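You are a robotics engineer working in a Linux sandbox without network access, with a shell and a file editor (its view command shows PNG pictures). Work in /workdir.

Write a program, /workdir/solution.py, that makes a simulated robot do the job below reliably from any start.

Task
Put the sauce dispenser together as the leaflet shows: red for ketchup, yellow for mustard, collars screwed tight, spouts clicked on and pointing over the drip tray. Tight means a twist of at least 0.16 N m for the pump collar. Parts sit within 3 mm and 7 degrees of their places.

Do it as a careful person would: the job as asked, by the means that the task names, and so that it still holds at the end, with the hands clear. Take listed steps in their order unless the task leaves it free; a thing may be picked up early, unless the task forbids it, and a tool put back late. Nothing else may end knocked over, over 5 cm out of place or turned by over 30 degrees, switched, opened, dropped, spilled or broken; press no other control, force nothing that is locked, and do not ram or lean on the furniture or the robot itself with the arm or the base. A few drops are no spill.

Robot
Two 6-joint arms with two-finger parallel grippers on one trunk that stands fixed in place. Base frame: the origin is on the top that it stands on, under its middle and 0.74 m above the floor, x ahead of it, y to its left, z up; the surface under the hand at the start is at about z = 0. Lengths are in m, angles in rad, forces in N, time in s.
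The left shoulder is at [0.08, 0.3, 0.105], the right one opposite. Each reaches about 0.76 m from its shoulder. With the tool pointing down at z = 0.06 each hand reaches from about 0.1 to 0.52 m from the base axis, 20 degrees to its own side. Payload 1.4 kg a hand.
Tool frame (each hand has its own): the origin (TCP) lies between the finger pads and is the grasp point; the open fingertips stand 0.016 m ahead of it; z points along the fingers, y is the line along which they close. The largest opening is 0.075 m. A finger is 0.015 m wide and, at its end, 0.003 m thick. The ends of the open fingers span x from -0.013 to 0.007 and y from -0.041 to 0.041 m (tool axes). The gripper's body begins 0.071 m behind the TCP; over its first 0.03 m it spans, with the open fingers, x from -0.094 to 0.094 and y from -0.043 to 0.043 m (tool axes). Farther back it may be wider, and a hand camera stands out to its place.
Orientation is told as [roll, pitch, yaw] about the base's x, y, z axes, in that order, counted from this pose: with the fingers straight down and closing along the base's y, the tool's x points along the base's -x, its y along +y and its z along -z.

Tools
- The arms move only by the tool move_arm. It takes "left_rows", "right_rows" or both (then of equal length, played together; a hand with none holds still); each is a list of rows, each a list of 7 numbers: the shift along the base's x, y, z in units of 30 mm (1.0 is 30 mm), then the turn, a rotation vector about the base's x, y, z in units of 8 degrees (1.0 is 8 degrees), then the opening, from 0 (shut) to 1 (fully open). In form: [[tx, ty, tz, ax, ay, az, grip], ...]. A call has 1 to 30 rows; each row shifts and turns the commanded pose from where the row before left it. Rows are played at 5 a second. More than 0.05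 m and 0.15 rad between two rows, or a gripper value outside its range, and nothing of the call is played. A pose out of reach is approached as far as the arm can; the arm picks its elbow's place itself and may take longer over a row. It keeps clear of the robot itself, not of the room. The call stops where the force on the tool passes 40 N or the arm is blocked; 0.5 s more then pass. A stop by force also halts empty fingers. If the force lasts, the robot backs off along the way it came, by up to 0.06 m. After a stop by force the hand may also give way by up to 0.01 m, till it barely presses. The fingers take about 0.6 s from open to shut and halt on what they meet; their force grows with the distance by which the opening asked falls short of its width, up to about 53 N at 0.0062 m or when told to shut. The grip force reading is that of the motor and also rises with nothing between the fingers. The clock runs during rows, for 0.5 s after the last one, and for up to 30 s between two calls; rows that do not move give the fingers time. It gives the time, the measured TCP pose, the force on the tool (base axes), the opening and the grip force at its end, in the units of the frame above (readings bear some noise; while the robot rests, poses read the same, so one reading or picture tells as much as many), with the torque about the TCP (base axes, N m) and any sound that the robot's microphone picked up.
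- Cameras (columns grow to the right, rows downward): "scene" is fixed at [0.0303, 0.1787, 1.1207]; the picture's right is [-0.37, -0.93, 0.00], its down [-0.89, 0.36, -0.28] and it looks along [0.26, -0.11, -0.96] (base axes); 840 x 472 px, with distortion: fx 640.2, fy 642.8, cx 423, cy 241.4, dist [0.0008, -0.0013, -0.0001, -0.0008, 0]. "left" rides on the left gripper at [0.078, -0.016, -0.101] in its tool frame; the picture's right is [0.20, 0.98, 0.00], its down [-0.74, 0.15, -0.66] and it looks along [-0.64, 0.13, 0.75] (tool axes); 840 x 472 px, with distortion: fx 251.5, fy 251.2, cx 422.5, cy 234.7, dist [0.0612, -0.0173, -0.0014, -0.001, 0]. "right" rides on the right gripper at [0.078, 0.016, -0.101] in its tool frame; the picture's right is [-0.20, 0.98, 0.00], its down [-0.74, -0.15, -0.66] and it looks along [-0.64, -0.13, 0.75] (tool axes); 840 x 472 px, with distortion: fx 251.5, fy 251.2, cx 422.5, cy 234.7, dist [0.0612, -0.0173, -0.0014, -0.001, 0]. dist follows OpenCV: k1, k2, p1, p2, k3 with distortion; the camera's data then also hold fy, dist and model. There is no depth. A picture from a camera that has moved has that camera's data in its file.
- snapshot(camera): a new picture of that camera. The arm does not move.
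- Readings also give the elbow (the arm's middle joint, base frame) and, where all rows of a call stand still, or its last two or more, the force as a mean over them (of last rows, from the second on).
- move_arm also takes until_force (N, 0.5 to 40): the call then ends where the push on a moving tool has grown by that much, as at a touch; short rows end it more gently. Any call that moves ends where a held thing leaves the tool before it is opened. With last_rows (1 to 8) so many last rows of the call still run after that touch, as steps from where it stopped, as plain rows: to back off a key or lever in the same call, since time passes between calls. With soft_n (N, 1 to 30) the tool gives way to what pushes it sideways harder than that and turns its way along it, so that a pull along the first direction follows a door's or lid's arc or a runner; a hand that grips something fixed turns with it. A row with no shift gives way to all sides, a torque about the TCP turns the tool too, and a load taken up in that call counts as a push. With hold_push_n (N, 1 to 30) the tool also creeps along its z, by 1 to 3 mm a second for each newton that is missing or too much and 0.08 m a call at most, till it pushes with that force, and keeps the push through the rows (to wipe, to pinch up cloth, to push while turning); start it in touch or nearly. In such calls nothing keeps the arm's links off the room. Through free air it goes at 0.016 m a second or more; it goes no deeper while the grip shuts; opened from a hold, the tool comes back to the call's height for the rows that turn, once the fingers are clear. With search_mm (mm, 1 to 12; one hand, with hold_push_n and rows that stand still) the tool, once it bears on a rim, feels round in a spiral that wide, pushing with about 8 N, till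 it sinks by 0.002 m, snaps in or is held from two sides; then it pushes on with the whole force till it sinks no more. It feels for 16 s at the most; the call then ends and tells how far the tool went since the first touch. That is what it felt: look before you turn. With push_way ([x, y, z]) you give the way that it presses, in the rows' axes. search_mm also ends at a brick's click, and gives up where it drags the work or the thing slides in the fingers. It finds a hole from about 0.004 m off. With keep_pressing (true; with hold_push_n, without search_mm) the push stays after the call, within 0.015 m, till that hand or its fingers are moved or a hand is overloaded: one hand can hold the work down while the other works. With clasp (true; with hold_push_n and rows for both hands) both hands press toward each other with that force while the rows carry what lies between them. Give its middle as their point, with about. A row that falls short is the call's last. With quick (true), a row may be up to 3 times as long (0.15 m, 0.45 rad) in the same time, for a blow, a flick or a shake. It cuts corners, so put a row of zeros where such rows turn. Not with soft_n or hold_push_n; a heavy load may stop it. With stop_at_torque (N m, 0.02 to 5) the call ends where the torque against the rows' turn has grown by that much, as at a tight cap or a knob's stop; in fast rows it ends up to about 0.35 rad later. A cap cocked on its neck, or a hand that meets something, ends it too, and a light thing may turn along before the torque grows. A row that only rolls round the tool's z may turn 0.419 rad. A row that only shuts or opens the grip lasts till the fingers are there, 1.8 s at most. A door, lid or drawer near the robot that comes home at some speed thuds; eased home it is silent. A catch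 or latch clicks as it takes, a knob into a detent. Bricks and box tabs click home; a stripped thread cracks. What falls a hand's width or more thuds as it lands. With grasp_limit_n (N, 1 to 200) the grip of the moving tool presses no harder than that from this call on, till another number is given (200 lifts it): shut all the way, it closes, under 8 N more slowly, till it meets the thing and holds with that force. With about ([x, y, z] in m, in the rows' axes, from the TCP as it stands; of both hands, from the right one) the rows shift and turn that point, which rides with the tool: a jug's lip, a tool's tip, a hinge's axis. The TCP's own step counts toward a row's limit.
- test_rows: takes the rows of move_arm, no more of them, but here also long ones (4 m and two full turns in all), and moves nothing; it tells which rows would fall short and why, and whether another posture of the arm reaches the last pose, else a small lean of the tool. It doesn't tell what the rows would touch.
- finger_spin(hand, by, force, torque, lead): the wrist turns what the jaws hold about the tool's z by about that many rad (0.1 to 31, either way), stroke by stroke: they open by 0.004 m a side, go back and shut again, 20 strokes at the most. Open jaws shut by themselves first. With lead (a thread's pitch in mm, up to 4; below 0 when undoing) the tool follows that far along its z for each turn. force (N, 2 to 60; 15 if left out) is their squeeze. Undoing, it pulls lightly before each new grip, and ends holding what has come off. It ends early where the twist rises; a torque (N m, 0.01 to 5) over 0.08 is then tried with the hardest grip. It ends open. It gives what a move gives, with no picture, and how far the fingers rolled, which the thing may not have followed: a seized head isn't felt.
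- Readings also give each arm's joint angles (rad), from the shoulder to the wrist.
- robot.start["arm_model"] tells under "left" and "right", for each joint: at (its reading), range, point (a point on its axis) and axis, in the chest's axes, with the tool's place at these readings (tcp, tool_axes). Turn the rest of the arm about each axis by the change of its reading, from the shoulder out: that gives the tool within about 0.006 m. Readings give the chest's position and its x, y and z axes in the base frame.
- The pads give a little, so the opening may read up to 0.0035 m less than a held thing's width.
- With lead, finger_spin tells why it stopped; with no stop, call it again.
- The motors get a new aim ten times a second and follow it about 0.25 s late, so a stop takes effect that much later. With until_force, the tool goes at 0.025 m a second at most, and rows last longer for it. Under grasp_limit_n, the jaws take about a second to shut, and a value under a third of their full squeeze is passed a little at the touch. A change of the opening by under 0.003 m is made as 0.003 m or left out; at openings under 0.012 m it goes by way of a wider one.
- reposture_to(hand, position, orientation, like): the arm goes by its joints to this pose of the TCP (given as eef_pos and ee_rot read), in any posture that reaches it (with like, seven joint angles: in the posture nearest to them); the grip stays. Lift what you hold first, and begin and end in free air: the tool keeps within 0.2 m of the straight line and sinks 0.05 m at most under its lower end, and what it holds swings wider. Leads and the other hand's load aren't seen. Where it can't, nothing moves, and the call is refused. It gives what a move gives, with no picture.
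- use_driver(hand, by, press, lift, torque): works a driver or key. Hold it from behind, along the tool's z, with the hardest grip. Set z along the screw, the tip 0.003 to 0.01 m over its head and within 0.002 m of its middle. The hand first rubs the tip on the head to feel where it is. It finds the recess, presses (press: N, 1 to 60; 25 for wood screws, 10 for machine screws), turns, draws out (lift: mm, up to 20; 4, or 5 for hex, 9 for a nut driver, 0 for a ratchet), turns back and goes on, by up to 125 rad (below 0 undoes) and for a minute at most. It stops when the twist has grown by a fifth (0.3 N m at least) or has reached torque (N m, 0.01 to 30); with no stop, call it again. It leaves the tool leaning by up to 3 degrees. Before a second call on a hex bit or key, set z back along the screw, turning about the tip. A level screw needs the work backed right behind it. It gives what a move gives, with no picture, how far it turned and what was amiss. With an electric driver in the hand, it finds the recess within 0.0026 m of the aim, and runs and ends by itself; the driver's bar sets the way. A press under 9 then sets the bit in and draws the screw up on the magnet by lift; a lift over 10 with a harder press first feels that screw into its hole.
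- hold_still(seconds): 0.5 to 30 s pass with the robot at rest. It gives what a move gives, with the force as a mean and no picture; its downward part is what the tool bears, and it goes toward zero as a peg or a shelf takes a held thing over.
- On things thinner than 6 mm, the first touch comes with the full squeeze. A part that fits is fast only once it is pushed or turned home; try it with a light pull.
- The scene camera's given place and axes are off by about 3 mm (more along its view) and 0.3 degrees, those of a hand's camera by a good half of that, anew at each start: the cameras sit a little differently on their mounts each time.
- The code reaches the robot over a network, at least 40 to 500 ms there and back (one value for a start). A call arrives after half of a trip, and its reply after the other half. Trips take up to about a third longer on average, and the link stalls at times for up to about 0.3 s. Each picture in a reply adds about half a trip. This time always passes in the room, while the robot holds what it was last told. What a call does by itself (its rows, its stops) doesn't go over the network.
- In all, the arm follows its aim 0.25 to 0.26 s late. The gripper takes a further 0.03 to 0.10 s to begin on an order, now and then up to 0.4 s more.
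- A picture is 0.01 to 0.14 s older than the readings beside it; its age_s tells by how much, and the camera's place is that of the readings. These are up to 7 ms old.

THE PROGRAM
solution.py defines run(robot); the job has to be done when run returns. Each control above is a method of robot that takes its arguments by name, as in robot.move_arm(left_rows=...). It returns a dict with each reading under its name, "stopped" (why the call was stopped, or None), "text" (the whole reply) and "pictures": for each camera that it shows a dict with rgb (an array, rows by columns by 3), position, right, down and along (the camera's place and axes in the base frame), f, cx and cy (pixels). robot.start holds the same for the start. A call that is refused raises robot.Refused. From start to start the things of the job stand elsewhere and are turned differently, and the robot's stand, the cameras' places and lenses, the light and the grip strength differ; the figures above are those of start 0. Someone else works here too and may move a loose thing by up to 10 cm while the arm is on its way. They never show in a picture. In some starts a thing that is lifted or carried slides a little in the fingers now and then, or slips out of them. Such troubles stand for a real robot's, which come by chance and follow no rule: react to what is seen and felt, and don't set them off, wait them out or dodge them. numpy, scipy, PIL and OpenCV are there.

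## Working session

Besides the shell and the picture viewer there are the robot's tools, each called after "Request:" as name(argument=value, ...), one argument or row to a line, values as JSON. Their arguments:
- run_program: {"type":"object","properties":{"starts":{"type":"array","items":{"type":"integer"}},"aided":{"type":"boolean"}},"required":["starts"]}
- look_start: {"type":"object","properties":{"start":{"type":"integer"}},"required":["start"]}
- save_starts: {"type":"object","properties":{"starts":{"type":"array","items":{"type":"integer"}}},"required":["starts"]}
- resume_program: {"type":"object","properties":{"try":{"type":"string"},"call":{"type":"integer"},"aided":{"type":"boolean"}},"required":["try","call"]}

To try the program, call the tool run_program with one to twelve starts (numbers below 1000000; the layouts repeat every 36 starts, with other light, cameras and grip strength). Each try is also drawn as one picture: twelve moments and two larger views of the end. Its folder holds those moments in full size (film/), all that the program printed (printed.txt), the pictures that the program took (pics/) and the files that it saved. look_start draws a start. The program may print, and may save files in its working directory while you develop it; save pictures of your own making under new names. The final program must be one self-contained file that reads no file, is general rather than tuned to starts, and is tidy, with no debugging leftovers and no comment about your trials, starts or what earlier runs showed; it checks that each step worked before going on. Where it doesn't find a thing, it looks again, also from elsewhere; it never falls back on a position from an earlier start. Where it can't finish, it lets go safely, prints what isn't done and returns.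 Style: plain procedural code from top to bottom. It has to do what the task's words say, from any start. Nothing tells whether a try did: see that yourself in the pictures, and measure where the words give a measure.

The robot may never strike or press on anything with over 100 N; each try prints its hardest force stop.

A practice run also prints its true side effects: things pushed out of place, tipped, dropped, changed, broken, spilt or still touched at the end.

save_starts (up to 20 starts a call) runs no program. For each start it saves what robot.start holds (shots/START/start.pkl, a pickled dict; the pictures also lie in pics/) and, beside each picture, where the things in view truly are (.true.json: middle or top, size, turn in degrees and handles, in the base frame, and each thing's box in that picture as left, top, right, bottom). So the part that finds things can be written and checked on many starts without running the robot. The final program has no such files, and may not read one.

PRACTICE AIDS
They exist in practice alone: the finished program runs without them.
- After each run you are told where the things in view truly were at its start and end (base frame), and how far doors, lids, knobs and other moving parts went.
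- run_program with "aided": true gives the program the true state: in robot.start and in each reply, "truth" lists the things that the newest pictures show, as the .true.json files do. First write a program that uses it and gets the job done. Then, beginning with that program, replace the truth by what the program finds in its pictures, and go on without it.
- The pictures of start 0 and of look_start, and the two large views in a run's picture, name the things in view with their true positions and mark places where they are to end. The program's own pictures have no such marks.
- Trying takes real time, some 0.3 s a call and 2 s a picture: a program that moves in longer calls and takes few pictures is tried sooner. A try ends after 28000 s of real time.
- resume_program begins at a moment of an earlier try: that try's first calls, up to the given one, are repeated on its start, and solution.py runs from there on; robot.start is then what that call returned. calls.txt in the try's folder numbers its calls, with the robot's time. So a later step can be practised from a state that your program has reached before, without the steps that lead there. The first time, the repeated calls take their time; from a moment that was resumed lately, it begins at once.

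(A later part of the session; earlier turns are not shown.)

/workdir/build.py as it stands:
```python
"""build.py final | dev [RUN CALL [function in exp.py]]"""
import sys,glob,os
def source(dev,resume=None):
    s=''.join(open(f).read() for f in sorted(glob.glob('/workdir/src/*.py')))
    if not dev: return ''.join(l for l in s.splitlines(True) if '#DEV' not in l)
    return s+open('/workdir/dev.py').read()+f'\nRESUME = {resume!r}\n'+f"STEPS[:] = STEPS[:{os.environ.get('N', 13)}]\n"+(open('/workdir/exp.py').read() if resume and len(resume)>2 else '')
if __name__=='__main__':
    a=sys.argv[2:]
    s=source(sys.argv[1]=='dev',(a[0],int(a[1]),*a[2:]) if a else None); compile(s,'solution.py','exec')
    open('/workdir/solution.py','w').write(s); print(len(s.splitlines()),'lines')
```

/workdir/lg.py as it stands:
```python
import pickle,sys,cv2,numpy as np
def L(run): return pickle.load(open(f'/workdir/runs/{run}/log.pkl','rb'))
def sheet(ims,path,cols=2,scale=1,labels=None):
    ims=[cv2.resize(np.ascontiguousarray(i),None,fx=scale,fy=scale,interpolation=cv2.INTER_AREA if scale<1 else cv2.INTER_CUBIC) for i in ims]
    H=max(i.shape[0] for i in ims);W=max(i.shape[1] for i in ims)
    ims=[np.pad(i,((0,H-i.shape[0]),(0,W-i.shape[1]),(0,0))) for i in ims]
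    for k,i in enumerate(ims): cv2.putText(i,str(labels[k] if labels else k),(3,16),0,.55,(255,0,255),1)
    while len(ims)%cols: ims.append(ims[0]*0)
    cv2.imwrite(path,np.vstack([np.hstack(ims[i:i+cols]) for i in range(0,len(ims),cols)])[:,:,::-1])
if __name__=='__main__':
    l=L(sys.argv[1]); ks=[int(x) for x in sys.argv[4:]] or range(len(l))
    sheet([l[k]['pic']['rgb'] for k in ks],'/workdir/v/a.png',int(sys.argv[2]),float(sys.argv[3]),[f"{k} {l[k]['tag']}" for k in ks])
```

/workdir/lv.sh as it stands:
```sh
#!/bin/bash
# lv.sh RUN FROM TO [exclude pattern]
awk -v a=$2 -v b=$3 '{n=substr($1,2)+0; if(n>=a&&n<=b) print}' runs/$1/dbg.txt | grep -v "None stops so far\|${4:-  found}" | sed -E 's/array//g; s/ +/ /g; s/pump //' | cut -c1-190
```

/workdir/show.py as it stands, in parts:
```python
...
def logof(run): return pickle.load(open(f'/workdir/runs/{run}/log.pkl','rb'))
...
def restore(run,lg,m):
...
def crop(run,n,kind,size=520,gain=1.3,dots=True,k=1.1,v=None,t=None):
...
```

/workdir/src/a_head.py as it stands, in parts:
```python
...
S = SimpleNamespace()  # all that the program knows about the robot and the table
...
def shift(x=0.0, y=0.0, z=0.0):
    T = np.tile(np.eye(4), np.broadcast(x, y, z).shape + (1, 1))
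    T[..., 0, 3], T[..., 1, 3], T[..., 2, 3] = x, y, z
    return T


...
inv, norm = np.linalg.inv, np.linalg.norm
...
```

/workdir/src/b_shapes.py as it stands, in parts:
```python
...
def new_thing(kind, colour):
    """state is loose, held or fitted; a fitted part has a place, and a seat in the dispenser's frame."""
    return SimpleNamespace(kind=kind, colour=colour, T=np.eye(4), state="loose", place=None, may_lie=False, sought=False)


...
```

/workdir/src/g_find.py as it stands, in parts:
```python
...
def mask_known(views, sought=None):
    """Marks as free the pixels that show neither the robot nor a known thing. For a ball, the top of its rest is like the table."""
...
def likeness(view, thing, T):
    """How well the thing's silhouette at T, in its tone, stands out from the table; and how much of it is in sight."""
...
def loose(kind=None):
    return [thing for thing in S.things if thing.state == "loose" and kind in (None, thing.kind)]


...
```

```bash
cd /workdir; grep -n "DONE tray" runs/026_start7/dbg.txt; ./lv.sh 026_start7 70 260 "  found" | head -50
```

```text
92:[237 366s] DONE tray front
[71 138s] calibration [0.82 0.81 0.86 0.74 0.85 0.84 0. 0.78 0.8 0.84 0.79 0.85 0.83 0.8 0.77 0.74 0.78 0.77 0.79]
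[71 138s] {'left': (([ 0.49, 0.06, -0.43, 0.2 , -1.88, 0.65]), ([ 1.7, 2.9, -2.6, -1. , 1.9, 0.4])), 'right': (([-0.6 , 0.13, -0.06, 2.42, 1.98, -2.25]), ([11.9, -2.6, -1.7, 0.9, -0.6, 0.8])
[71 138s] MAP [] missing []
[72 138s] PICK barrel left 8.72 tilt 33 33 at [0.615 0.354] to [0.24 0.12 0. ] 
[76 164s] loose barrel 0.65 0.88 [-1.719 -0.282 0. ] err [-0.4 2.1 -0.5]
[79 167s] loose barrel 0.63 0.82 [-0.304 0.524 0. ] err [-0.7 2.7 -0.5]
[86 174s] miss [ 1.622 -0.067 4.758]
[86 174s] SETBACK the hand can't get to the barrel
[89 177s] PICK barrel left 8.81 tilt 36 36 at [0.613 0.355] to [0.36 0.12 0. ] 
[92 185s] loose barrel 0.68 0.83 [ 0.317 -1.047 -0. ] err [-0.4 1.6 -0.5]
[100 193s] loose barrel 0.67 0.89 [ 0.402 -2.559 -0. ] err [ 0. -0.9 -0.5]
[106 199s] miss [ 0.182 -0.615 -0.258]
[109 202s] lifted 34.3 held 0.44 0.87 [-0.173 1.159 -0.019 1.085 -0.288 0.004] err [-0.2 -0. -0.3]
[121 217s] set down [102.1, 101.0, 101.0, 100.9] [0.358 0.122 0.001]
[124 220s] PICK tray left 7.37 tilt 54 54 at [0.775 0.311] to [0.342 0.249 0.005] 
[127 228s] loose tray 0.5 0.68 [-4.862 -1.406 0. ] err [-8.8 -0.2 1.3 0.4]
[137 240s] loose tray 0.44 0.8 [-0.832 0.578 0. ] err [-9.7 0.4 1.3 1.7]
[144 247s] miss [-1.509 0.168 -1.11 ]
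[147 250s] lifted 2.0 held 0.54 0.57 [-0.095 0.194 -0.434 0.066 0.061 -0.069] err [-6.6 4. 2.1 -0.1]
[149 256s] slid? 0.52 0.73 [-0.272 0.025 -0.066 0.1 -0.056 -0.046]
[152 258s] refit dispenser [0.64 0.64 0.5 0.35 0.65 0.42 0.61]
[152 258s] slid? 0.57 0.76 [-0.246 -0.101 -0.287 -0.299 -0.084 -0.027]
[157 262s] refit dispenser [0.61 0.61 0.47 0.67 0.51 0.48]
[160 265s] refit dispenser [0.62 0.65 0.68 0.52 0.63 0.47]
[160 265s] lined 2 6 1.2 bear 0.68 [-2.452 -1.994 0.537 -0.372 0.03 0.453] held 0.71 0.80 [-0.552 0.009 0.112 0.497 -0.264 -0.069] rel (([-6.8, -2.1, 1. ]), 0)
[171 275s] touch [42.6, 39.9, 38.7, 38.0, 37.2, 37.0, 35.5, 35.8, 35.3] [-81.759 -30.176 11.113] (([-7.2, -4. , 0.7]), 4) ('drip tray', [0.347, 0.244, 0.023], 10.0, 4, [0.011, 0.036])
[173 278s] slid [-7. 6. 18.113 0. 0. ] [-8.61 -3.778 15.543 0.718 0.604 -0.117] [0.8, -1.2, -0.6]
[175 281s] slid [-7. -4. 18.113 0. 0. ] [-8.417 3.927 15.736 -0.035 0.42 -0.049] [0.5, -0.5, -1.2]
[177 286s] slid [-7. -4. 13.113 5. 12. ] [-6.023 2.674 15.856 11.852 4.479 -0.439] [-0.6, 1.7, 1.5]
[179 290s] slid [ 8. -4. 13.113 5. 12. ] [-6.44 9.727 6.956 12.805 8.265 -1.205] [-9.3, -2.1, 2.4]
[181 294s] slid [ 6. -4. 5.113 2.5 12. ] [-5.807 9.576 4.285 13.677 5.461 -1.405] [-14.7, -3.3, 14.3]
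[183 298s] slid [ 2. 7. 6.113 2.5 12. ] [-6.214 6.942 4.443 15.956 4.703 -1.093] [-6.7, -1.3, 7.4]
[185 304s] slid [0. 5. 6.113 2.5 0. ] [-5.485 2.461 6.659 2.705 3.478 -0.962] [-7.0, -2.0, 6.6]
[187 307s] slid [0. 0. 7.113 2.5 0. ] [-5.627 3.087 7.903 1.331 3.502 -1.067] [-9.6, 0.2, 8.2]
[192 310s] touch [32.7, 32.5, 32.1] [-85.656 -21.015 7.883] (([-6.8, -2.7, -5.5]), 5) ('drip tray', [0.343, 0.249, 0.021], 8.0, 5, [0.007, 0.035])
[196 314s] slid? 0.39 0.51 [-0.2 0.69 0.825 1.439 -0.213 -0.057]
[196 314s] slid? 0.51 0.65 [ 1.003 0.084 3.891 0.737 -2.506 -0.115]
[196 314s] slid? 0.65 0.72 [ 0.122 -0.188 0.852 -0.359 -0.725 -0.026]
[206 322s] lined 2 8 0.9 bear 0.68 [-1.848 -1.712 1.483 -0.395 -0.15 0.513] held 0.76 0.74 [-0.066 0.073 0.241 -0.79 -0.354 -0.013] rel (([-6.9, -2.3, 0.2]), 2)
[213 328s] touch [42.3, 38.1, 36.9, 36.5, 35.4] [-85.773 -29.18 10.826] (([-7.2, -2.8, 0.2]), 2) ('drip tray', [0.343, 0.243, 0.023], 10.0, 2, [0.011, 0.035])
[215 330s] slid [-7. 6. 17.826 0. 0. ] [-8.838 -5.009 16.861 0.202 0.488 -0.004] [-0.1, -1.5, -1.4]
[217 333s] slid [-7. -4. 17.826 0. 0. ] [-8.544 3.754 16.464 0.031 0.399 -0.055] [1.0, -1.9, -0.2]
[219 338s] slid [-7. -4. 12.826 5. 12. ] [-5.379 4.627 14.757 12.241 4.482 -0.419] [-0.6, -0.6, 1.2]
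[221 342s] slid [ 8. -4. 12.826 5. 12. ] [-5.807 10.221 7.029 13.177 7.814 -1.072] [-11.3, -5.7, 4.6]
[223 346s] slid [ 6. -4. 4.826 2.5 12. ] [-6.026 9.926 4.259 13.366 5.638 -1.15 ] [-10.8, -3.2, 10.1]
[225 350s] slid [ 2. 7. 5.826 2.5 12. ] [-5.888 7.522 3.846 15.599 4.469 -0.838] [-6.4, 0.9, 6.8]
[227 356s] slid [0. 5. 5.826 2.5 0. ] [-5.348 4.382 6.809 2.951 3.184 -1.053] [-7.0, -1.2, 6.8]
[229 359s] slid [0. 0. 6.826 2.5 0. ] [-0.95 -0.014 5.878 0.416 2.672 -0.238] [-0.3, 0.4, -1.8]
[234 363s] touch [31.8, 31.3, 30.3] [-77.277 -23.843 4.743] (([-7.3, -1.9, -4.9]), 2) ('drip tray', [0.351, 0.249, 0.019], 9.0, 2, [0.004, 0.033])
[237 366s] refit dispenser [0.54 0.62 0.62 0.57 0.77]
```

```bash
cd /workdir; ./lv.sh 026_start7 237 237; python3 show.py 026_start7 127 137 160 237 -r -g 1.6; cp v/a.png v/b.png;  python3 show.py 026_start20 97 126 -r -g 1.6
```

```text
[237 366s] refit dispenser [0.54 0.62 0.62 0.57 0.77]
[237 366s] seated 0.72 [-0.124 -0.235 0.622 0.63 0.471 0.146] bear 0.77 [-1.813 -2.894 1.577 -0.599 -0.225 0.246] ('drip tray', [0.35, 0.249, 0.019], 9.0, 2, [0.004, 0.033])
[237 366s] DONE tray front
```

View /workdir/v/b.png

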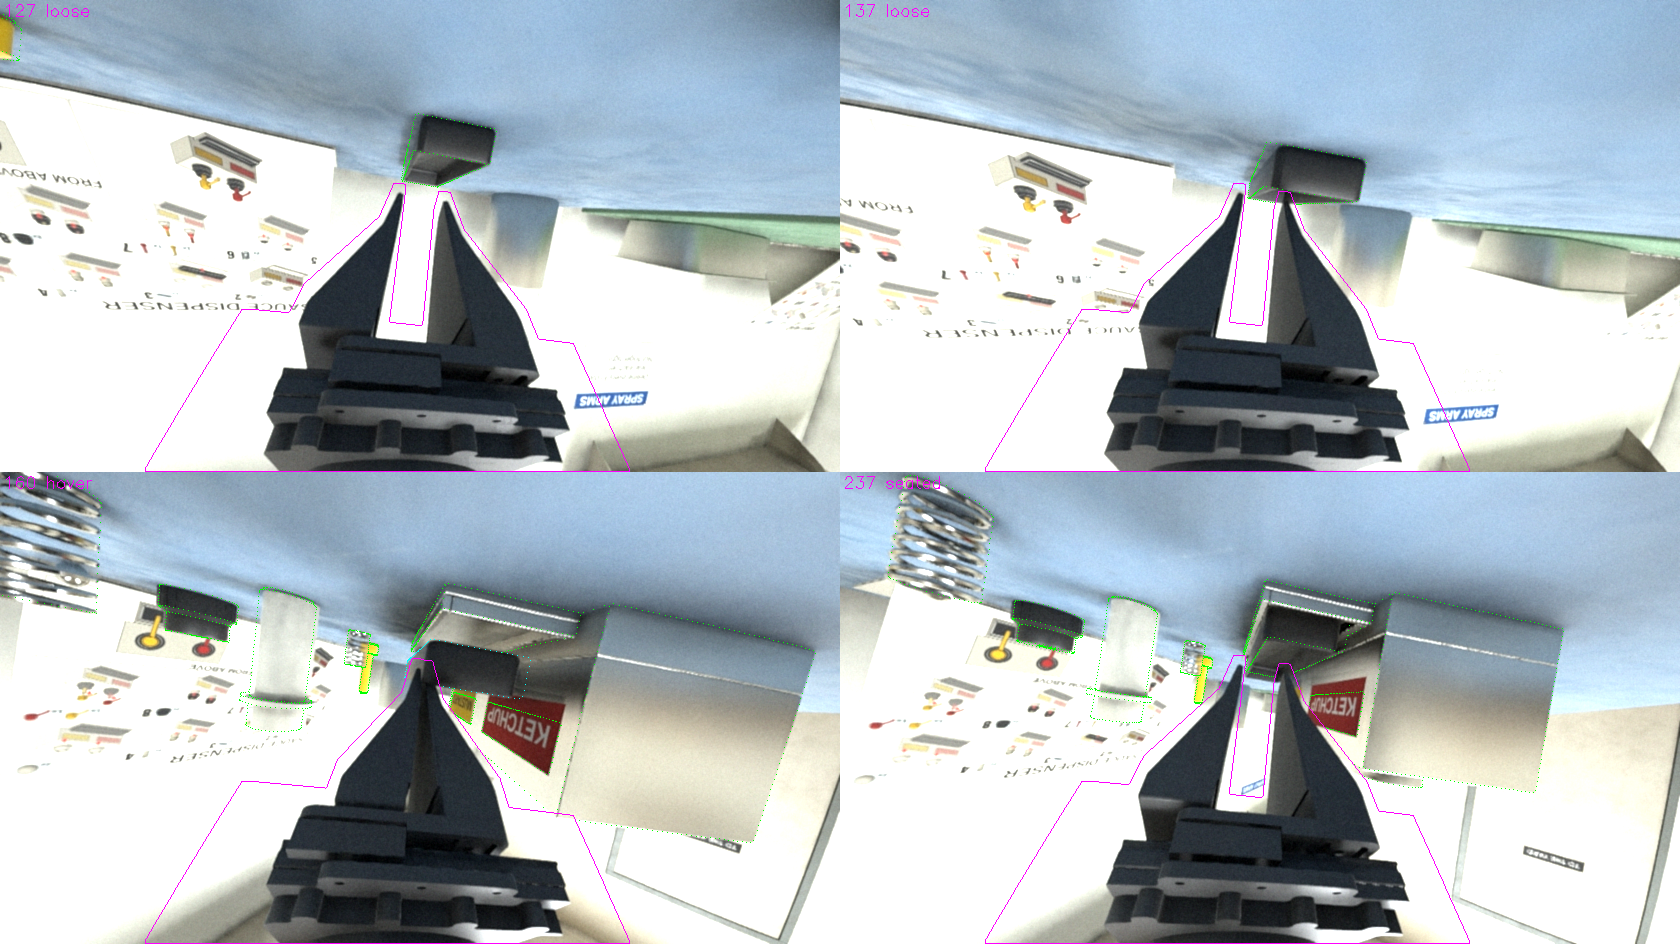

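View /workdir/v/a.png

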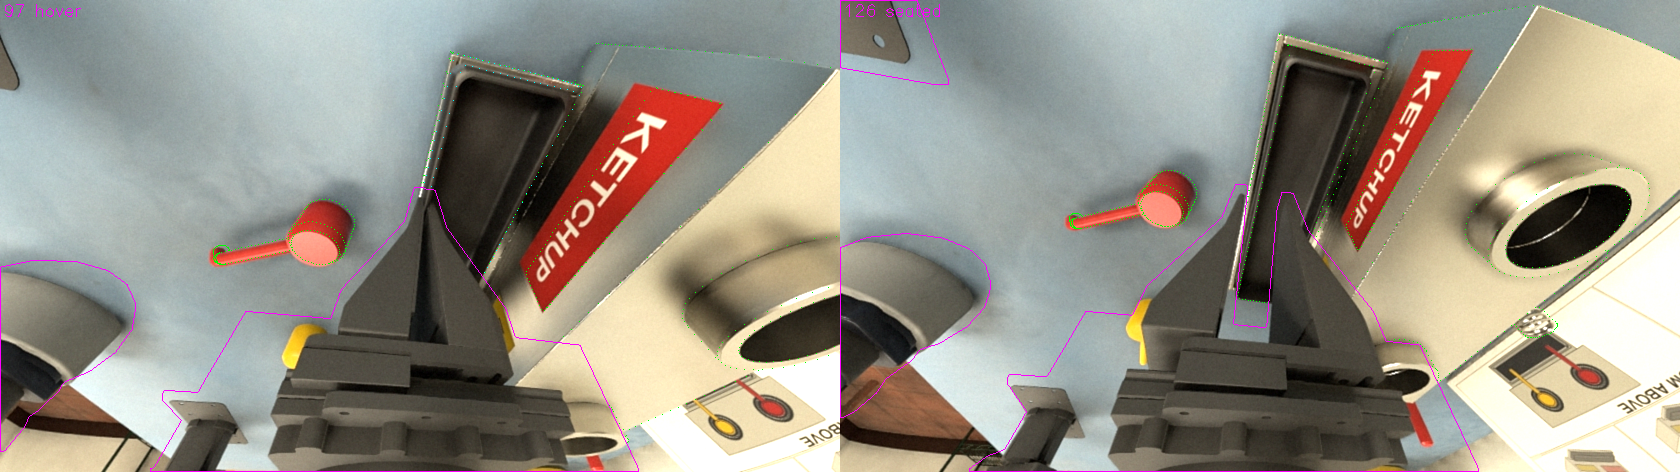

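```bash
cd /workdir; grep "ball" runs/026_start23/dbg.txt | sed -E 's/array//g; s/ +/ /g' | cut -c1-170 | head -32; echo; grep -A12 "PICK spout" runs/026_start7/dbg.txt | sed -E 's/array//g; s/ +/ /g' | cut -c1-170 | head -20; grep -B1 -A9 "PICK tray" runs/026_start18/dbg.txt | grep -c .; ./lv.sh 026_start18 70 420 "  found\|  slid \|loose\|refit\|miss" | cut -c1-150
```

```text
[14 22s] found ball None [1.27 1.26 1.25] [ 0.472 -0.423] err [-7.9 7.6 13.5]
[14 22s] found ball None [1.25] [ 0.574 -0.291] err [-2. -2. -0.5]
[14 22s] MAP [('rest', None), ('ball', ([-7.9, 7.6, 13.5]))] missing []
[36 68s] found ball None [1.21] [ 0.478 -0.432] err [-2. -1. -0.5]
[36 68s] found ball None [1.3 1.3] [ 0.575 -0.291] err [-1. -2. -0.5]
[70 147s] found ball None [1.22 1.22] [ 0.478 -0.43 ] err [-2. 1. -0.5]
[70 147s] found ball None [1.31 1.31] [ 0.576 -0.29 ] err [ 0. -1. -0.5]
[207 348s] PICK ball right 1.8 tilt 30 21 at [ 0.576 -0.29 ] to [ 0.333 -0.07 0.129] 
[210 356s] loose ball 0.65 0.52 [-3.632 0.954 0. ] err [-3.6 -0. -0.5]
[218 366s] loose ball 0.32 0.24 [-1.141 0.936 0. ] err [-4.8 0.9 -0.5]
[218 366s] SETBACK the ball is no longer where it was
[239 399s] found ball None [1.12] [ 0.477 -0.435] err [-3. -4. -0.5]
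[239 399s] PICK ball right 1.99 tilt 12 27 at [ 0.478 -0.43 ] to [ 0.333 -0.07 0.129] 
[243 407s] loose ball 0.36 0.51 [-0.26 1.859 0. ] err [-2.3 2.9 -0.5]
[254 420s] loose ball 0.23 0.48 [-0.788 3.447 0. ] err [-3. 6.3 -0.5]
[269 442s] DONE ball red
[270 442s] lost ball None 0.0 1.0 [ 0.477 -0.435]
[348 602s] SETBACK the ball is nowhere to be seen
[430 769s] SETBACK the ball is nowhere to be seen
[510 935s] SETBACK the ball is nowhere to be seen
[590 1100s] SETBACK the ball is nowhere to be seen
[672 1268s] SETBACK the ball is nowhere to be seen
[752 1433s] SETBACK the ball is nowhere to be seen
[832 1596s] SETBACK the ball is nowhere to be seen
[914 1763s] SETBACK the ball is nowhere to be seen

[852 1239s] PICK spout left 3.81 tilt 9 9 at [0.457 0.484] to [0.2 0.08 0. ] 
[855 1260s] loose spout 0.69 0.71 [-0.405 -0.348 0. ] err [ 1.8 0.5 -0. -0.3]
[858 1263s] loose spout 0.7 0.74 [ 0.357 -1.119 0. ] err [ 2.3 -0.5 0. -0.5]
[863 1268s] miss [-0.537 -0.361 -0.435]
[866 1271s] lifted 32.5 held 0.33 0.77 [-0.108 0.871 0.698 0.375 0.73 -0.001] err [ 1.6 -0.5 1. -0.5]
[867 1271s] NOTE move_arm stopped in row 6 (left hand): the held thing left the tool; the commanded pose is now the measured one heard: thud | stopped in row 6 (left hand
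[867 1274s] SETBACK the spout slipped out of the fingers
[889 1300s] found spout red [1.28 1.1 1.07 1.06] [0.628 0.579] err [-0.6 0. -0. -1.3]
[889 1300s] SETBACK no hand can reach the spout
[890 1300s] SETBACK no hand can reach the spout
[891 1300s] SETBACK no hand can reach the spout
[892 1300s] SETBACK no hand can reach the spout
[893 1300s] SETBACK no hand can reach the spout
44
[70 142s] calibration [0.79 0.81 0.83 0.86 0.84 0.83 0. 0.78 0.8 0.84 0.81 0.82 0.85 0.82 0.78 0.79 0.81 0.84 0.78]
[70 142s] {'left': (([-0.05, -0.29, -0.27, -2.3 , -0.79, 1.07]), ([-12.9, 3.1, 0.8, 0.8, -0. , 0.3])), 'right': (([ 0.71, 0.15, -0.32, -4.02, -1.67, -
[71 142s] PICK tray left 2.54 tilt 9 9 at [0.495 0.547] to [0.316 0.126 0.005] 
[85 176s] slid? 0.74 0.87 [-0.01 0.049 -0.292 0.112 0.39 0.002]
[85 176s] lifted 2.0 held 0.23 0.74 [ 0.054 -0.515 -0.521 0.23 1.261 -0.114] err [-1.6 -1. 0.1 -0.1]
[95 190s] lined 1 4 0.6 bear 0.66 [ 0.196 -3.119 -0.538 -0.041 -0.49 -0.586] held 0.80 0.78 [-0.294 -0.018 0.018 -0.721 0.305 0.284] rel (([-1.1, -0.1
[101 195s] touch [42.0, 40.9, 40.9, 40.6] [-34.833 -29.543 13.799] (([-0.6, 0.5, 1.4]), 2) ('drip tray', [0.312, 0.131, 0.024], 92.0, 2, [0.011, 0.037
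[121 228s] touch [37.1, 36.9] [-28.39 -22.79 10.461] (([-0.9, 0.8, 1.5]), 3) ('drip tray', [0.319, 0.124, 0.02], 91.0, 3, [0.004, 0.036])
[139 244s] lined 4 9 0.9 bear 0.68 [ 0.842 -2.575 -0.304 -0.047 -0.48 -0.48 ] held 0.70 0.75 [-0.245 0.03 -0.294 -0.608 0.37 0.2 ] rel (([-1.1, 0.2, 1
[145 250s] touch [42.1, 39.8, 39.7, 39.4] [-34.252 -29.726 12.728] (([-1.8, -0.2, 1.1]), 1) ('drip tray', [0.313, 0.131, 0.023], 91.0, 1, [0.011, 0.03
[165 285s] touch [39.5, 39.3] [-25.956 -22.128 12.858] (([-1.3, 0.4, 0.4]), 4) ('drip tray', [0.32, 0.122, 0.024], 92.0, 4, [0.008, 0.039])
[169 289s] slid? 0.74 0.89 [-0.448 -0.239 0.142 -0.697 0.141 0.29 ]
[172 291s] lined 1 2 0.8 bear 0.69 [ 0.534 -2.988 -0.499 -0.05 -0.515 -0.513] held 0.86 0.90 [-0.108 0.058 0.032 -0.48 -0.685 0.01 ] rel (([-1. , 0.1,
[178 297s] touch [42.0, 40.4, 40.4, 40.0] [-33.894 -30.496 13.187] (([-1.6, 0.5, 0.8]), 1) ('drip tray', [0.312, 0.13, 0.024], 91.0, 1, [0.011, 0.036]
[198 330s] touch [37.2, 37.1] [-26.459 -23.938 10.147] (([-1.1, 0.8, 1.4]), 3) ('drip tray', [0.318, 0.122, 0.02], 91.0, 3, [0.004, 0.036])
[200 332s] SETBACK the tray won't go into its recess
[203 340s] slid? 0.46 0.83 [-0.075 0.657 0.485 1.212 0.264 0.06 ]
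[223 366s] set down [32.6, 32.2, 31.1, 30.1, 29.5, 28.7, 28.5, 26.8, 26.8, 26.8] [0.186 0.182 0.001]
[226 369s] PICK tray left 1.83 tilt 12 12 at [0.186 0.182] to [0.316 0.126 0.005] 
[241 386s] lifted 2.0 held 0.43 0.78 [ 0.515 0.383 0.762 -0.646 -0.701 -0.292] err [-0.4 0.3 1.8 -0.2]
[243 392s] slid? 0.32 0.52 [ 0.976 1.383 0.726 0.908 -1.484 -0.039]
[251 400s] slid? 0.42 0.6 [ 0.839 1.118 0.21 1.777 -0.798 0.187]
[278 426s] slid? 0.49 0.62 [ 1.171 3.377 3.436 1.575 -1.774 1.078]
[283 431s] slid? 0.25 0.54 [-0.795 0.706 -1.031 0.99 0.713 0.028]
[287 436s] lined 7 32 5.7 bear 0.69 [-1.026 -3.892 -0.099 -0.279 0.023 -0.256] held 0.25 0.54 [-0.548 0.332 -0.266 0.99 0.713 0.028] rel (([ 0.5, 7.4,
[287 436s] SETBACK the tray can't be lined up
[290 441s] slid? 0.24 0.54 [ 0.487 -4.939 -0.483 -3.307 -1.171 -0.264]
[302 455s] set down [38.1, 38.0] [0.158 0.039 0.015]
[305 458s] PICK tray right 2.28 tilt 15 15 at [0.158 0.039] to [0.316 0.126 0.005] 
[319 482s] slid? 0.67 0.71 [ 0.404 0.041 -0.358 0.089 -0.876 -0.272]
[319 482s] lifted 2.0 held 0.63 0.67 [-0.426 0.105 -0.032 -0.251 -0.678 -0.562] err [-2.3 2.4 -0.4 -0.8]
[320 482s] NOTE move_arm stopped in row 6 (right hand): the held thing left the tool; the commanded pose is now the measured one stopped in row 6 (rig
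[320 484s] SETBACK the tray slipped out of the fingers
[344 521s] PICK tray left 2.28 tilt 12 12 at [0.196 0.078] to [0.316 0.126 0.005] 
[362 548s] lifted 2.0 held 0.58 0.65 [-0.437 0.517 0.025 1.364 1.072 0.305] err [-1.4 -1.9 0.9 -0.1]
[364 552s] slid? 0.43 0.78 [-0.98 1.241 -1.291 2.197 0.505 0.258]
[364 552s] slid? 0.78 0.83 [-0.248 0.264 -0.71 0.528 -0.064 -0.181]
[375 563s] slid? 0.66 0.77 [-0.608 0.016 0.028 0.035 0.532 -0.238]
[375 563s] lined 2 6 1.1 bear 0.67 [-0.384 -4.335 0.576 -0.461 0.034 0.128] held 0.66 0.77 [-0.227 0.091 0.254 0.035 0.532 -0.238] rel (([-0.9, 1. , -
[381 568s] touch [42.1, 40.0, 39.6, 38.9] [-36.714 -30.587 11.145] (([-1.7, 1. , -2.1]), 1) ('drip tray', [0.312, 0.131, 0.024], 91.0, 1, [0.011, 0.03
[402 602s] touch [31.6, 31.5, 30.2] [-30.245 -24.215 2.427] (([-1.3, 1.4, -2.5]), 0) ('drip tray', [0.318, 0.124, 0.015], 91.0, 0, [0.004, 0.026])
[405 606s] seated 0.82 [ 0.541 0.34 0.497 0.718 -0.196 0.362] bear 0.72 [-0.532 -3.923 0.275 -0.448 0.113 -0.039] ('drip tray', [0.318, 0.124, 0.015],
[405 606s] DONE tray front
[406 606s] PICK barrel left 1.54 tilt 30 30 at [0.529 0.065] to [0.398 0.188 0.031] 
```

```bash
cd /workdir; cat > t.py <<'E'
from show import *
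run='026_start23'; lg=logof(run); ims=[];lab=[]
ms=[m for m in lg['views'] if 349<m['n']<=430 or m['n'] in (210,218)]
for m in ms:
    v=restore(run,lg,m); t=new_thing('ball',None); t.T=shift(.576,-.289)
    if m['n']<300: t=min(loose('ball') or [t],key=lambda u:norm(u.T-t.T)); S.things=[u for u in S.things if u is not t]
    mask_known([v],t); l=likeness(v,t,t.T)
    if l[1]>0 or m['n']<300: ims.append(crop(run,0,'ball',200,1.2,False,3,v,t)); lab.append(f"{m['n']}{m['tag'][:2]} {l[0]:.2f} {l[1]:.1f}")
    if l[1]>0 and m['n']>300: print(m['n'],np.round(l,2),end='; ')
sheet(ims,'v/a.png',8,1,lab)
E
python3 t.py
```

```text
354 [0.7 1. ]; 359 [0.7 1. ]; 364 [0.07 1.  ]; 367 [-0.03  1.  ]; 370 [0.32 1.  ]; 380 [0.19 1.  ]; 390 [0.76 1.  ]; 405 [0.38 0.93]; 
```

View /workdir/v/a.png

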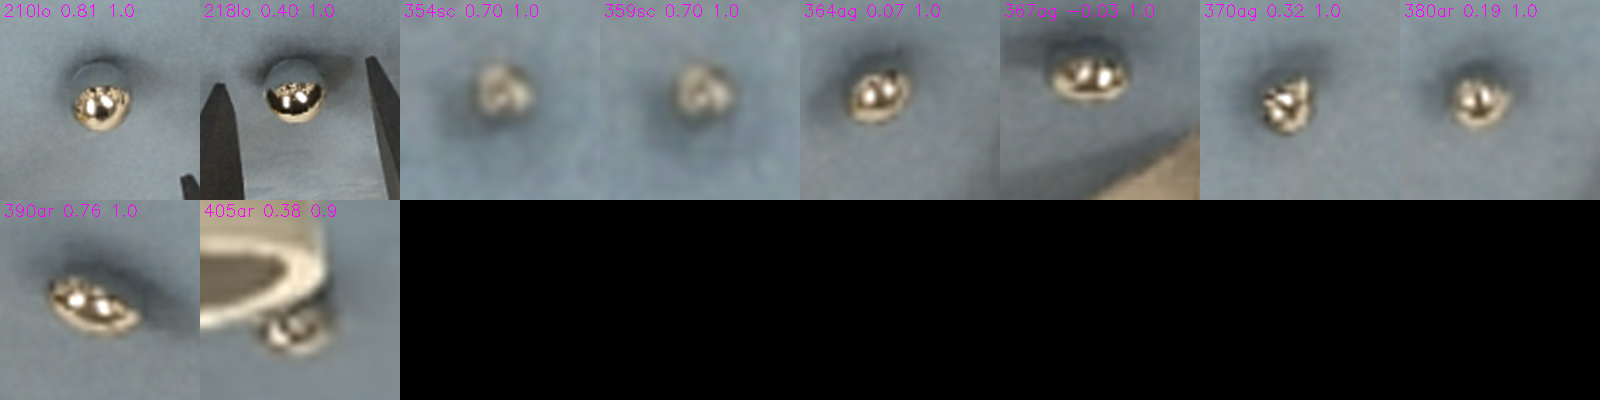

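```bash
cd /workdir; cat > t.py <<'E'
from cp import *
import glob
for run in sorted(glob.glob('runs/02[0-6]_*')):
    run=run[5:]
    try: lg=logof(run)
    except: continue
    calls=[c for c in lg['calls'] if isinstance(c[2],dict)]
    for i,c in enumerate(calls):
        if 'left the tool' in (c[2].get('stopped') or ''):
            h='left' if 'left_rows' in c[1] else 'right'; prev=[d for d in calls[:i] if h+'_eef_pos' in d[2]][-1][2]
            n=int(c[2]['stopped'].split('row ')[1].split()[0]); rows=np.array(c[1][h+'_rows'])
            p0,p1=np.array(prev[h+'_eef_pos']),np.array(c[2][h+'_eef_pos'])
            print(run,i,h[0],'row',n,'of',len(rows),'from',p0,'to',p1,'v',(rows[max(n-2,0),:3]*.15).round(2),'open',prev[h+'_opening'])
E
python3 t.py
```

```text
020_start21 86 l row 4 of 4 from [0.361 0.129 0.131] to [0.378 0.119 0.135] v [0. 0. 0.] open 0.047
021_start6 42 l row 5 of 5 from [0.382 0.332 0.027] to [0.381 0.332 0.06 ] v [0. 0. 0.] open 0.0021
021_start8 335 r row 6 of 13 from [ 0.208 -0.084  0.068] to [ 0.208 -0.084  0.154] v [-0.   -0.    0.03] open 0.0251
021_start8 1056 l row 19 of 25 from [0.236 0.037 0.136] to [0.235 0.014 0.136] v [ 0.   -0.01 -0.06] open 0.0479
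021_start9 162 l row 5 of 5 from [0.519 0.082 0.107] to [0.519 0.082 0.144] v [0. 0. 0.] open 0.0344
022_start1 748 r row 19 of 25 from [ 0.257 -0.     0.14 ] to [0.276 0.006 0.14 ] v [ 0.    0.01 -0.07] open 0.049
022_start21 524 l row 21 of 25 from [0.351 0.131 0.133] to [0.358 0.112 0.133] v [0. 0. 0.] open 0.0492
022_start21 536 l row 15 of 25 from [0.353 0.132 0.131] to [0.37  0.115 0.131] v [ 0.  0. -0.] open 0.0485
022_start21 551 l row 15 of 25 from [0.352 0.131 0.131] to [0.37  0.114 0.132] v [ 0.  0. -0.] open 0.048
022_start21 567 l row 15 of 25 from [0.353 0.132 0.132] to [0.369 0.115 0.132] v [ 0.  0. -0.] open 0.048
022_start21 773 r row 24 of 26 from [0.342 0.017 0.143] to [0.368 0.018 0.146] v [ 0.  0. -0.] open 0.0478
022_start21 788 r row 26 of 26 from [0.341 0.017 0.142] to [0.369 0.013 0.146] v [ 0.  0. -0.] open 0.0497
022_start21 803 r row 24 of 25 from [0.341 0.017 0.143] to [0.363 0.018 0.143] v [ 0.  0. -0.] open 0.0494
022_start21 805 r row 1 of 1 from [0.364 0.018 0.143] to [0.369 0.017 0.145] v [ 0.01 -0.    0.01] open 0.0348
022_start21 839 r row 24 of 25 from [0.341 0.019 0.142] to [0.368 0.017 0.148] v [ 0.  0. -0.] open 0.0497
022_start6 523 l row 1 of 1 from [ 0.302 -0.003  0.137] to [ 0.302 -0.013  0.138] v [-0.02 -0.11  0.05] open 0.0294
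022_start6 540 l row 15 of 25 from [0.31  0.016 0.137] to [ 0.324 -0.008  0.139] v [-0.03  0.04 -0.  ] open 0.0481
022_start6 553 l row 15 of 25 from [0.31  0.016 0.139] to [ 0.321 -0.002  0.139] v [-0.03  0.04 -0.  ] open 0.0481Traceback (most recent call last):
  File "/workdir/t.py", line 11, in <module>
    n=int(c[2]['stopped'].split('row ')[1].split()[0]); rows=np.array(c[1][h+'_rows'])
          ~~~~~~~~~~~~~~~~~~~~~~~~~~~~~^^^
IndexError: list index out of range
```

```bash
cd /workdir; sed -i "s/in (c\[2\].get('stopped') or ''):/in (c[2].get('stopped') or '') and 'row ' in c[2]['stopped']:/; s/02\[0-6\]/02[2-6]/" t.py; python3 t.py | grep -v "of 2[56] " | cut -c1-130; python3 - <<'E'
from cp import *
run='026_start7'; lg=logof(run); calls=[c for c in lg['calls'] if isinstance(c[2],dict)]
c=calls[867]; print((np.cumsum(np.array(c[1]['left_rows'])[:,:3],0)*30).round(0).tolist())
E
```

```text
022_start21 805 r row 1 of 1 from [0.364 0.018 0.143] to [0.369 0.017 0.145] v [ 0.01 -0.    0.01] open 0.0348
022_start6 523 l row 1 of 1 from [ 0.302 -0.003  0.137] to [ 0.302 -0.013  0.138] v [-0.02 -0.11  0.05] open 0.0294
022_start6 983 l row 1 of 1 from [ 0.321 -0.004  0.138] to [ 0.322 -0.005  0.139] v [ 0.   -0.    0.01] open 0.034
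022_start6 1088 l row 1 of 1 from [ 0.322 -0.004  0.139] to [ 0.324 -0.009  0.141] v [ 0.01 -0.01  0.01] open 0.0311
022_start6 1197 l row 1 of 1 from [ 0.321 -0.003  0.139] to [ 0.322 -0.006  0.14 ] v [ 0.   -0.    0.01] open 0.0342
022_start6 1295 l row 1 of 1 from [ 0.321 -0.004  0.139] to [ 0.324 -0.009  0.14 ] v [ 0.01 -0.01  0.01] open 0.0309
022_start8 148 l row 5 of 5 from [0.522 0.174 0.097] to [0.522 0.174 0.129] v [0. 0. 0.] open 0.0348
022_start9 885 l row 1 of 1 from [0.284 0.048 0.139] to [0.286 0.045 0.139] v [ 0.   -0.    0.01] open 0.0341
022_start9 1501 l row 1 of 1 from [0.284 0.049 0.138] to [0.286 0.044 0.139] v [ 0.   -0.    0.01] open 0.0357
022_start9 1909 l row 1 of 1 from [0.284 0.049 0.139] to [0.287 0.044 0.14 ] v [ 0.   -0.    0.01] open 0.0341
022_start9 1968 l row 1 of 1 from [0.284 0.049 0.139] to [0.287 0.043 0.14 ] v [ 0.   -0.    0.01] open 0.0338
023_start5 596 r row 5 of 19 from [ 0.275 -0.397  0.08 ] to [ 0.363 -0.307  0.162] v [0.09 0.11 0.09] open 0.0479
023_start5 760 r row 1 of 1 from [ 0.425 -0.051  0.134] to [ 0.431 -0.055  0.136] v [ 0.12 -0.04  0.06] open 0.0315
023_start9 783 l row 5 of 5 from [ 0.258 -0.131  0.029] to [ 0.257 -0.13   0.057] v [0. 0. 0.] open 0.0329
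026_start18 320 r row 6 of 14 from [ 0.177 -0.014  0.06 ] to [0.209 0.059 0.143] v [0.01 0.02 0.03] open 0.002
026_start22 571 r row 1 of 1 from [ 0.337 -0.121  0.131] to [ 0.342 -0.121  0.132] v [ 0.   -0.    0.01] open 0.0338
026_start7 867 l row 6 of 29 from [0.455 0.482 0.053] to [0.506 0.503 0.246] v [0.02 0.01 0.2 ] open 0.0325
[[9.0, 4.0, 17.0], [24.0, 10.0, 52.0], [36.0, 15.0, 89.0], [44.0, 18.0, 128.0], [48.0, 20.0, 167.0], [49.0, 21.0, 208.0], [49.0, 21.0, 222.0], [58.0, -21.0, 206.0], [62.0, -67.0, 199.0], [60.0, -113.0, 191.0], [55.0, -158.0, 183.0], [45.0, -201.0, 175.0], [31.0, -243.0, 167.0], [13.0, -281.0, 158.0], [-8.0, -318.0, 150.0], [-32.0, -351.0, 142.0], [-59.0, -380.0, 133.0], [-87.0, -406.0, 125.0], [-118.0, -429.0, 116.0], [-149.0, -448.0, 107.0], [-181.0, -462.0, 97.0], [-209.0, -472.0, 89.0], [-212.0, -469.0, 83.0], [-223.0, -452.0, 55.0], [-236.0, -432.0, 29.0], [-250.0, -411.0, 5.0], [-253.0, -406.0, -0.0], [-253.0, -406.0, -0.0], [-254.0, -405.0, -1.0]]
```

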